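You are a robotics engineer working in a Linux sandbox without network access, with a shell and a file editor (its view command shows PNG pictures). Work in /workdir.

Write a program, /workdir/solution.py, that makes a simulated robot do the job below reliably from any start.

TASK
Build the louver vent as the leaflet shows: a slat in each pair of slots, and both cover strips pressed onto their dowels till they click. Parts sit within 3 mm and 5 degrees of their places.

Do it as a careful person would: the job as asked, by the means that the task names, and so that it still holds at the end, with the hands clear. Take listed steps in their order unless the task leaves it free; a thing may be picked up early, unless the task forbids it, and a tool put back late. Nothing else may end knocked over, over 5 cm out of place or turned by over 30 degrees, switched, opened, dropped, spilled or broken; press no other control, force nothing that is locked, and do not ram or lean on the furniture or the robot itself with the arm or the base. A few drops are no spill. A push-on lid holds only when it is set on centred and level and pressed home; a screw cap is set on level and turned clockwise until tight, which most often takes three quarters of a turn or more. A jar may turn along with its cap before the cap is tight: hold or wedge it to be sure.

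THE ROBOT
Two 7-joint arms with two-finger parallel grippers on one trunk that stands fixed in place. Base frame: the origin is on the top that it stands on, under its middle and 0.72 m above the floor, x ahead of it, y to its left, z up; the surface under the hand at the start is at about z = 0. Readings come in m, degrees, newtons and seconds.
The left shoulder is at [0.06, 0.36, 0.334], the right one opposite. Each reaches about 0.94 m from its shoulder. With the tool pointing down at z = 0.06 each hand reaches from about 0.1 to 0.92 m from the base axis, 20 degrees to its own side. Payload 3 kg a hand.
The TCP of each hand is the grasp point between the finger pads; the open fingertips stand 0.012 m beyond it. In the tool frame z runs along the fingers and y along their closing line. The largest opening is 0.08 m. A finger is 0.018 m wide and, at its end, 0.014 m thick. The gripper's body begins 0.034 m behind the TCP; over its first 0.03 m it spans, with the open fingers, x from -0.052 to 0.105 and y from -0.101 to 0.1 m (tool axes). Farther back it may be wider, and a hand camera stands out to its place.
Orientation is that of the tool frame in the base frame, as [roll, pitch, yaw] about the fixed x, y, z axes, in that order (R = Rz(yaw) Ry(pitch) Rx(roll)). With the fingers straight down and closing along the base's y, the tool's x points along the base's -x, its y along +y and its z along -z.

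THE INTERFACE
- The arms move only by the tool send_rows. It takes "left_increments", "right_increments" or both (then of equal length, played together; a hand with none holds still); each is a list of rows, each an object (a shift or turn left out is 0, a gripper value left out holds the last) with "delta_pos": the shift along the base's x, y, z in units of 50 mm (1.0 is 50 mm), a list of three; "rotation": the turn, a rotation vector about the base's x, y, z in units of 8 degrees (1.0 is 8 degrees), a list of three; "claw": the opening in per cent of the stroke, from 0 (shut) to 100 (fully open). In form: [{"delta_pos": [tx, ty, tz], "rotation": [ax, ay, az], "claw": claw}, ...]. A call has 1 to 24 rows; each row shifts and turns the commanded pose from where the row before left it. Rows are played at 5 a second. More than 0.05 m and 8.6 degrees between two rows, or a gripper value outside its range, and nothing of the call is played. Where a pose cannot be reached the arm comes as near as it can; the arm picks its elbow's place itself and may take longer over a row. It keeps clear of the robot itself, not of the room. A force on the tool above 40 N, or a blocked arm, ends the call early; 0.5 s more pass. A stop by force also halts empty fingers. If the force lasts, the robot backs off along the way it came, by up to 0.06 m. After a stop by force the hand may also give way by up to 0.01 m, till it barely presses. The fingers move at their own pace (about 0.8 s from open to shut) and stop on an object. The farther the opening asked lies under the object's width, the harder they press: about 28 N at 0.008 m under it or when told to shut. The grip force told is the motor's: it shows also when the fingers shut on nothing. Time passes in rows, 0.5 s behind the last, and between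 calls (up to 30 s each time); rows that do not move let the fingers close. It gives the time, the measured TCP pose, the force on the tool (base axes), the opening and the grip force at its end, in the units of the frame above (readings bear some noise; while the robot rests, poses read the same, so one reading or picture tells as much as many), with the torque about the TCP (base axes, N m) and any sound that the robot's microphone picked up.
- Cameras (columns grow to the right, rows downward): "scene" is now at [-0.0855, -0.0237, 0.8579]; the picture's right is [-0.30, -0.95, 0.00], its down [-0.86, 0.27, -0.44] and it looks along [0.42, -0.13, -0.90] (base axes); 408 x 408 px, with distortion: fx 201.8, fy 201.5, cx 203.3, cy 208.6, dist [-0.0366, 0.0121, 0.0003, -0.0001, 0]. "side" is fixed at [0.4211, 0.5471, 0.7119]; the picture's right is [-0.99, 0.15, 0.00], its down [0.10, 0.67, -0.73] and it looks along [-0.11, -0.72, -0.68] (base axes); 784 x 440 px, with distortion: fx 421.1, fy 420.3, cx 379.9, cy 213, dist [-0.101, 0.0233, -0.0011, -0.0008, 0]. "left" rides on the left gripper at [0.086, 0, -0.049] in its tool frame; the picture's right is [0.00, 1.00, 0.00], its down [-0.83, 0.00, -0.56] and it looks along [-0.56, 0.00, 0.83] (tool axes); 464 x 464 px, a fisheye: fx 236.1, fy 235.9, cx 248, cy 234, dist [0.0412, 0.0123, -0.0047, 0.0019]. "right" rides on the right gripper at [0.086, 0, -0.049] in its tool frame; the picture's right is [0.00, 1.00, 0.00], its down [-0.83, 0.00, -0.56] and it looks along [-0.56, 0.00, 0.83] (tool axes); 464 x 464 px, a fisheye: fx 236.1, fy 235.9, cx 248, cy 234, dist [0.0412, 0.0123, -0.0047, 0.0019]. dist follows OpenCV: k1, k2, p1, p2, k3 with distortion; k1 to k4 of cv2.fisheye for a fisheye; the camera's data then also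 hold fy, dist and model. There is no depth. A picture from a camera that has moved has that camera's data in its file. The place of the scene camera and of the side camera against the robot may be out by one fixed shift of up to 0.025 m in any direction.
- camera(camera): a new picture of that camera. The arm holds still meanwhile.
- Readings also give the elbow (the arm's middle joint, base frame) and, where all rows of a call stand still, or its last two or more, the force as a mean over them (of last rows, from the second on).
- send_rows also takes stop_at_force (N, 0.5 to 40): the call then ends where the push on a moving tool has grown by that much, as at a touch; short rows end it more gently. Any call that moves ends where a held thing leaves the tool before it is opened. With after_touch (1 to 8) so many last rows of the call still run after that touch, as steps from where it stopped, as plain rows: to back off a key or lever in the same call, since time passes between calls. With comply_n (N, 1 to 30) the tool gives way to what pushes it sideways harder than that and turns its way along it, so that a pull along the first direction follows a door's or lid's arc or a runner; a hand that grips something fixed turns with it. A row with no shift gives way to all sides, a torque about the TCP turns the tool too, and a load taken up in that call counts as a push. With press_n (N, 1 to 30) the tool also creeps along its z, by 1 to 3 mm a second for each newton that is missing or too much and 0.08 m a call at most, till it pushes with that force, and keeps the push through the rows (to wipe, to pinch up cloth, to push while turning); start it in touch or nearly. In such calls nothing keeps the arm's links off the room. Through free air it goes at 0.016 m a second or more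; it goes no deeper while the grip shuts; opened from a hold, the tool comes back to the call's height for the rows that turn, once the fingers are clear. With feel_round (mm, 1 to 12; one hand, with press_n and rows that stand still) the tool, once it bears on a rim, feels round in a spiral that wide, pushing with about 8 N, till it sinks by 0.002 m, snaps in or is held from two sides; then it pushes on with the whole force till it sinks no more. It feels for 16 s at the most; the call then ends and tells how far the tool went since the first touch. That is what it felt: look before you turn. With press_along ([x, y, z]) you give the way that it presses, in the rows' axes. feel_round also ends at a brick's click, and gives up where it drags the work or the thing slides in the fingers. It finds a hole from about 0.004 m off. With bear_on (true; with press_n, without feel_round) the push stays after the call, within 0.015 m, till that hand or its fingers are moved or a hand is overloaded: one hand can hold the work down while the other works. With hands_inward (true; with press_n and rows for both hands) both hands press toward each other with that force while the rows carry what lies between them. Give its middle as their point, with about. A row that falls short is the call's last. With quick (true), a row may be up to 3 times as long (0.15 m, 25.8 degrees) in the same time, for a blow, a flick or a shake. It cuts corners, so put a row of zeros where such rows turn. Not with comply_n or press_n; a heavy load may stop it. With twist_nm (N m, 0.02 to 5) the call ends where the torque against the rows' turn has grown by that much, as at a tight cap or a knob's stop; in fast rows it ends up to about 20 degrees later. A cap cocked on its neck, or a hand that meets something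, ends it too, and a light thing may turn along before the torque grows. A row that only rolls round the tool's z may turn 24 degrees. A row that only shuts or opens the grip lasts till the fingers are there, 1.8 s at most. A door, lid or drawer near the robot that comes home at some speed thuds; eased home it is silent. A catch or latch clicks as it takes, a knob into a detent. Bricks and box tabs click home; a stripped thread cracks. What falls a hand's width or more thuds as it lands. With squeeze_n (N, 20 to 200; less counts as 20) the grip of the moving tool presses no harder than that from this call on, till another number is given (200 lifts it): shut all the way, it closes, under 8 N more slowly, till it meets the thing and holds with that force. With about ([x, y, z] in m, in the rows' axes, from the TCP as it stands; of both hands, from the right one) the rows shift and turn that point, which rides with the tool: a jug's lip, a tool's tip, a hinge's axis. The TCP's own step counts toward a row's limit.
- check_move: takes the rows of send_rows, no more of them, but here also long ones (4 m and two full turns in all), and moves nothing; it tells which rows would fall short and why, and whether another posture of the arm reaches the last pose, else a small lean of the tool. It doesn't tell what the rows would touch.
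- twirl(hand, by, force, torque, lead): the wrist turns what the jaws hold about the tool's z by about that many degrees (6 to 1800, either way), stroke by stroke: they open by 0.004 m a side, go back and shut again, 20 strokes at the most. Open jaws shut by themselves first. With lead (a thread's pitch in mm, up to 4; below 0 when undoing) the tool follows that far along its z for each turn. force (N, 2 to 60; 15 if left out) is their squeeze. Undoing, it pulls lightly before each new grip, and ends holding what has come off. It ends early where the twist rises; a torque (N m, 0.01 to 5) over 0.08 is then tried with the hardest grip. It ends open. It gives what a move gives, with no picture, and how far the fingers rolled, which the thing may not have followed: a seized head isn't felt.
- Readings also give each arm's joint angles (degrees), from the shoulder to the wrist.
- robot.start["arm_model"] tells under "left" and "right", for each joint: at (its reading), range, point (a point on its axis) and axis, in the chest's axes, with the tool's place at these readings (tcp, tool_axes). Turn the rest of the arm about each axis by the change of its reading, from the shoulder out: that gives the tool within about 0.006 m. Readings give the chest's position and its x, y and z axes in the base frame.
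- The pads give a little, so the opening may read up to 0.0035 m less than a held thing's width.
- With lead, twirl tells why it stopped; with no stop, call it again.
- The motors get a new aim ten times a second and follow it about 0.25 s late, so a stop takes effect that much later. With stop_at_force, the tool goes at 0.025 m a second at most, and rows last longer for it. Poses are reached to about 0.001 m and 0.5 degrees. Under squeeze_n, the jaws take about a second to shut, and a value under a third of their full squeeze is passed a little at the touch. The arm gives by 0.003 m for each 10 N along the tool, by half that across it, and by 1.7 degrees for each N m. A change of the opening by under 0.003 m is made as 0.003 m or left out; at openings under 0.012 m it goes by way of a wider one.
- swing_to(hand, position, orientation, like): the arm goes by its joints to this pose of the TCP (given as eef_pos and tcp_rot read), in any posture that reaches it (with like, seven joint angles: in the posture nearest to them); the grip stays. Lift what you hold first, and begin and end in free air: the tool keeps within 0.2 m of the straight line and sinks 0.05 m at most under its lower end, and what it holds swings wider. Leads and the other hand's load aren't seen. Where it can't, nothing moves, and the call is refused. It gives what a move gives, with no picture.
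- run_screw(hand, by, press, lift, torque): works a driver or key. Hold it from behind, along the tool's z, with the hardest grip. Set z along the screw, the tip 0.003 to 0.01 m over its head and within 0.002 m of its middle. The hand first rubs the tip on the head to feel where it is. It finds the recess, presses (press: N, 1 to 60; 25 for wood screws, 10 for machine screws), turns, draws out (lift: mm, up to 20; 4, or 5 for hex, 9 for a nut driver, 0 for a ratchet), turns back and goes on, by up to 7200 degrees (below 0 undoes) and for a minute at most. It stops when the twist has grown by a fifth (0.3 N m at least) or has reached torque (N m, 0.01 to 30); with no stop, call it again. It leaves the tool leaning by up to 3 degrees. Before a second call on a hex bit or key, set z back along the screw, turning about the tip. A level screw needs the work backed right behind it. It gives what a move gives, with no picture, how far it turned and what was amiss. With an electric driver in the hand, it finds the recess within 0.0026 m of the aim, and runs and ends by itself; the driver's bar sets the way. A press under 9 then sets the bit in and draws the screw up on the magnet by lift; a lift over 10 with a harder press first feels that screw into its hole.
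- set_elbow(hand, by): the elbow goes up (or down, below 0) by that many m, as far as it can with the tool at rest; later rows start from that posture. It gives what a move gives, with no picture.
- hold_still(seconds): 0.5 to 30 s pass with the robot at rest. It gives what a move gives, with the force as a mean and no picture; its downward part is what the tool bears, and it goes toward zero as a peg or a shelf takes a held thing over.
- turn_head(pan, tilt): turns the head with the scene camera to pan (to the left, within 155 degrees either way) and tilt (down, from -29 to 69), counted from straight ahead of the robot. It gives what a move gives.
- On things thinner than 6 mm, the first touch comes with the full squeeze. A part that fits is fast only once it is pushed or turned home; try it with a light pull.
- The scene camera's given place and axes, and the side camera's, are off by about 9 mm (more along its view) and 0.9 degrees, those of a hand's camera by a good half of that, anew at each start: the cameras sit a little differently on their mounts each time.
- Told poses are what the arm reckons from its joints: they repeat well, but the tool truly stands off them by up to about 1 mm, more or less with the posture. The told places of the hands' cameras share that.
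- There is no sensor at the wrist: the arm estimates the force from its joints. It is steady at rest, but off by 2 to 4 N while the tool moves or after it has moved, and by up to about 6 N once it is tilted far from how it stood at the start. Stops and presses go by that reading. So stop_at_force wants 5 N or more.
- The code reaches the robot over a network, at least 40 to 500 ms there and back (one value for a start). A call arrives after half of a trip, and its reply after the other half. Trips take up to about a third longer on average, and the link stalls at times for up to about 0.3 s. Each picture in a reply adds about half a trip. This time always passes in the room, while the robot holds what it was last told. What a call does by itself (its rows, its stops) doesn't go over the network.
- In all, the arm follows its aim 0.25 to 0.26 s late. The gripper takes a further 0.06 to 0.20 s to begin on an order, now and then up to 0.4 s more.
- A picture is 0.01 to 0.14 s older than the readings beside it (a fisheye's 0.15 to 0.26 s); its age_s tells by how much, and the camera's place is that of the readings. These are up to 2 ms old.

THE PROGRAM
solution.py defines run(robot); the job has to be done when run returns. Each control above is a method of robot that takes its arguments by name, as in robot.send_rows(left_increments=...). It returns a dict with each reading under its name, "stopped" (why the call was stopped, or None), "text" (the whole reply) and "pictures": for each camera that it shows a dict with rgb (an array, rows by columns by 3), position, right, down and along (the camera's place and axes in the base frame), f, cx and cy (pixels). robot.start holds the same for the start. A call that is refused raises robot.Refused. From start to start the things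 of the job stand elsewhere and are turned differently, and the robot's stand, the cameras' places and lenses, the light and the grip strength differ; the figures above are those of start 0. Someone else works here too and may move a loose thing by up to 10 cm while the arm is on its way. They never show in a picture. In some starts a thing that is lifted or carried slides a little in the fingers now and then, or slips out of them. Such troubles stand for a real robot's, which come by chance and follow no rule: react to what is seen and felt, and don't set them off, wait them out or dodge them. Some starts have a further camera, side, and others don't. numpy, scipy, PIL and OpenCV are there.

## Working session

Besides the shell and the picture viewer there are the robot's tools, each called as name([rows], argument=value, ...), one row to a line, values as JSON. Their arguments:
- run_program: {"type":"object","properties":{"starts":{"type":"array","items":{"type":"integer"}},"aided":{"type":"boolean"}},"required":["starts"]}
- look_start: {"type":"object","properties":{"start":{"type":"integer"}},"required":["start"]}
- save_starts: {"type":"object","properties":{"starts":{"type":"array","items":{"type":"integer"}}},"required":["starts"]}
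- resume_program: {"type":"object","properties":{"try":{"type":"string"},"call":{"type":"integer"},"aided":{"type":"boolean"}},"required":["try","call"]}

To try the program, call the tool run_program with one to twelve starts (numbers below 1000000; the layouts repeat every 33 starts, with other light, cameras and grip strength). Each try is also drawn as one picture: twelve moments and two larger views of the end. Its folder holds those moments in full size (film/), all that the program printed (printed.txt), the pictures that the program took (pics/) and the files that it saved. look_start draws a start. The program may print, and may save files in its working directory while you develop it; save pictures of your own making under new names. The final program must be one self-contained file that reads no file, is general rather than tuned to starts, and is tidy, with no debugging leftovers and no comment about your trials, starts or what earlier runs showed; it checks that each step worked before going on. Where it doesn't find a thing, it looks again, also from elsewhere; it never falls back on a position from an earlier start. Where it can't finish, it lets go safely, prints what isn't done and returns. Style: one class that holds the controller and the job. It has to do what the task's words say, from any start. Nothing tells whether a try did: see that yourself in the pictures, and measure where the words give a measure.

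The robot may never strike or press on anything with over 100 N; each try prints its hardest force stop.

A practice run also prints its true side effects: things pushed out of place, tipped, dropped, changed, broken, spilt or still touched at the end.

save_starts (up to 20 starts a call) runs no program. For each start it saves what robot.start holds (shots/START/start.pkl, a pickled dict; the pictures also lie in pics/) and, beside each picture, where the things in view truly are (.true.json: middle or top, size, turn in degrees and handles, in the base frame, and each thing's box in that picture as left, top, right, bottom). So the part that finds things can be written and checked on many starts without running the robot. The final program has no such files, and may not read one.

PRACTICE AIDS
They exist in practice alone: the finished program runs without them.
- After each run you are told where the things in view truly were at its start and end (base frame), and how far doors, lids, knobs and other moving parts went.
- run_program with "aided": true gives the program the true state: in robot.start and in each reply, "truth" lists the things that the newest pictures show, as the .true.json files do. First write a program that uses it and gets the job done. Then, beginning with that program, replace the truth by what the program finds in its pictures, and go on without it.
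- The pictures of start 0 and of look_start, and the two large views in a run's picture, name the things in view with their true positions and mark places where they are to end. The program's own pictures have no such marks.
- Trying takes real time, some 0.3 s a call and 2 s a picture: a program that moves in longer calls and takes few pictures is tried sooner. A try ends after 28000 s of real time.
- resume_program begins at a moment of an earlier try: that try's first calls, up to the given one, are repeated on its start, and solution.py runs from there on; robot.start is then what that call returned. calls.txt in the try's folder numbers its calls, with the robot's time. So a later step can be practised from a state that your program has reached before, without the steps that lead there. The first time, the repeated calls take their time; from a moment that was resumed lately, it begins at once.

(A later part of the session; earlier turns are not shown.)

View /workdir/v/a.png

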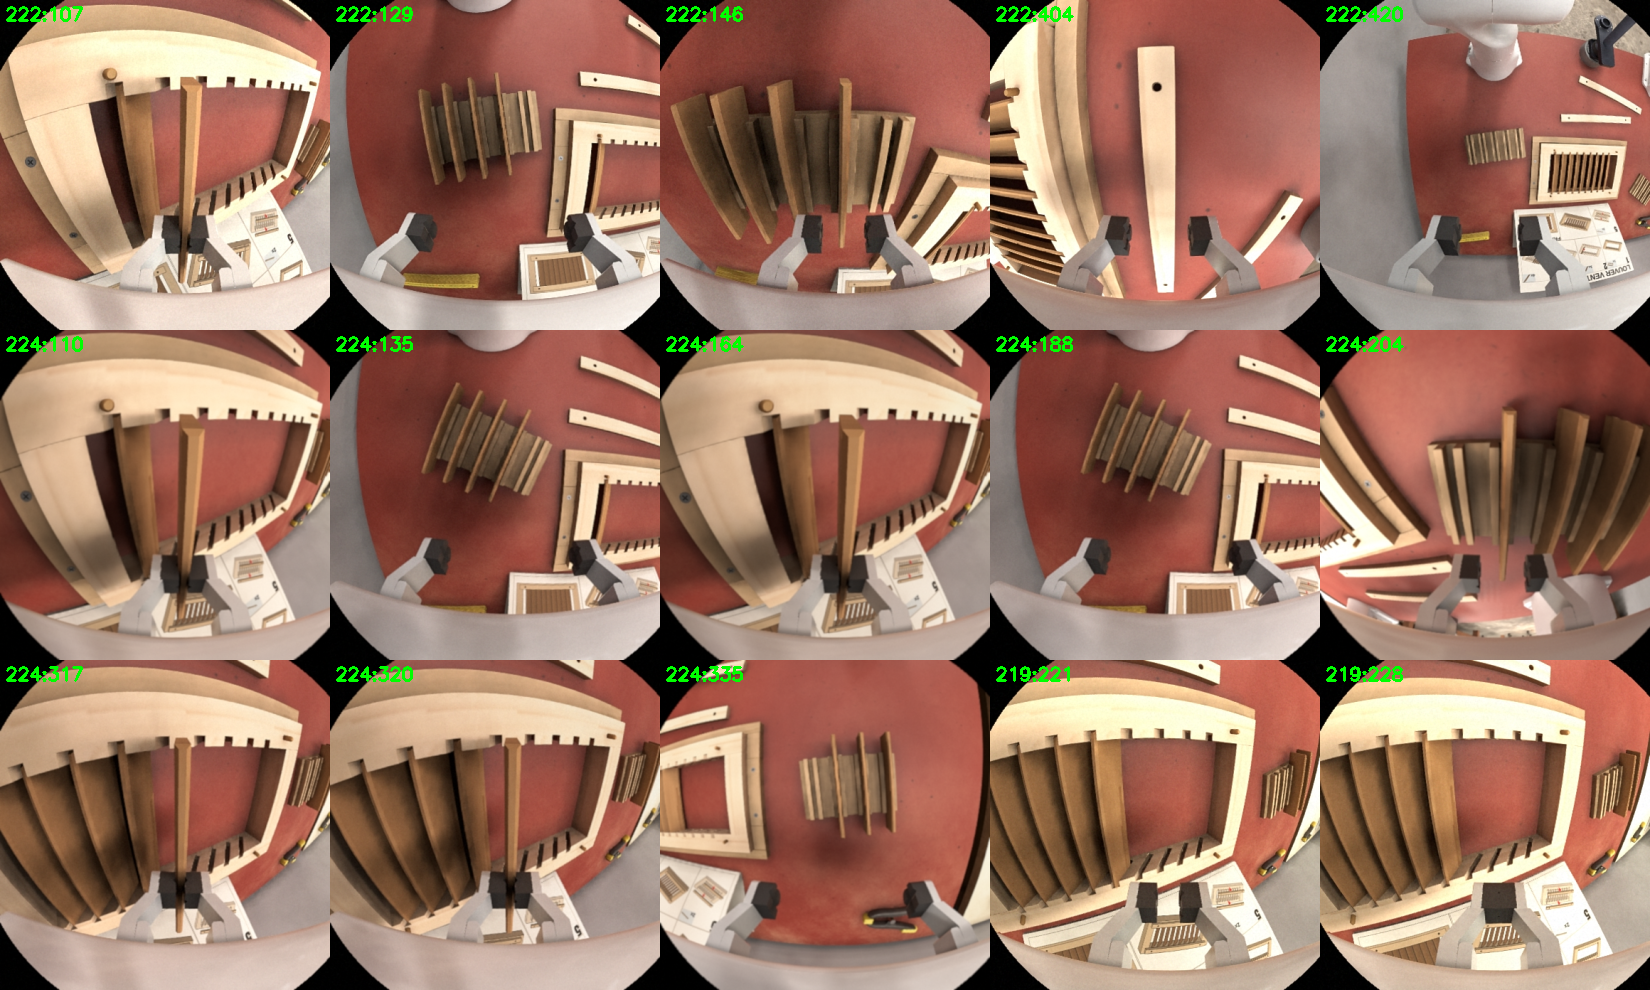

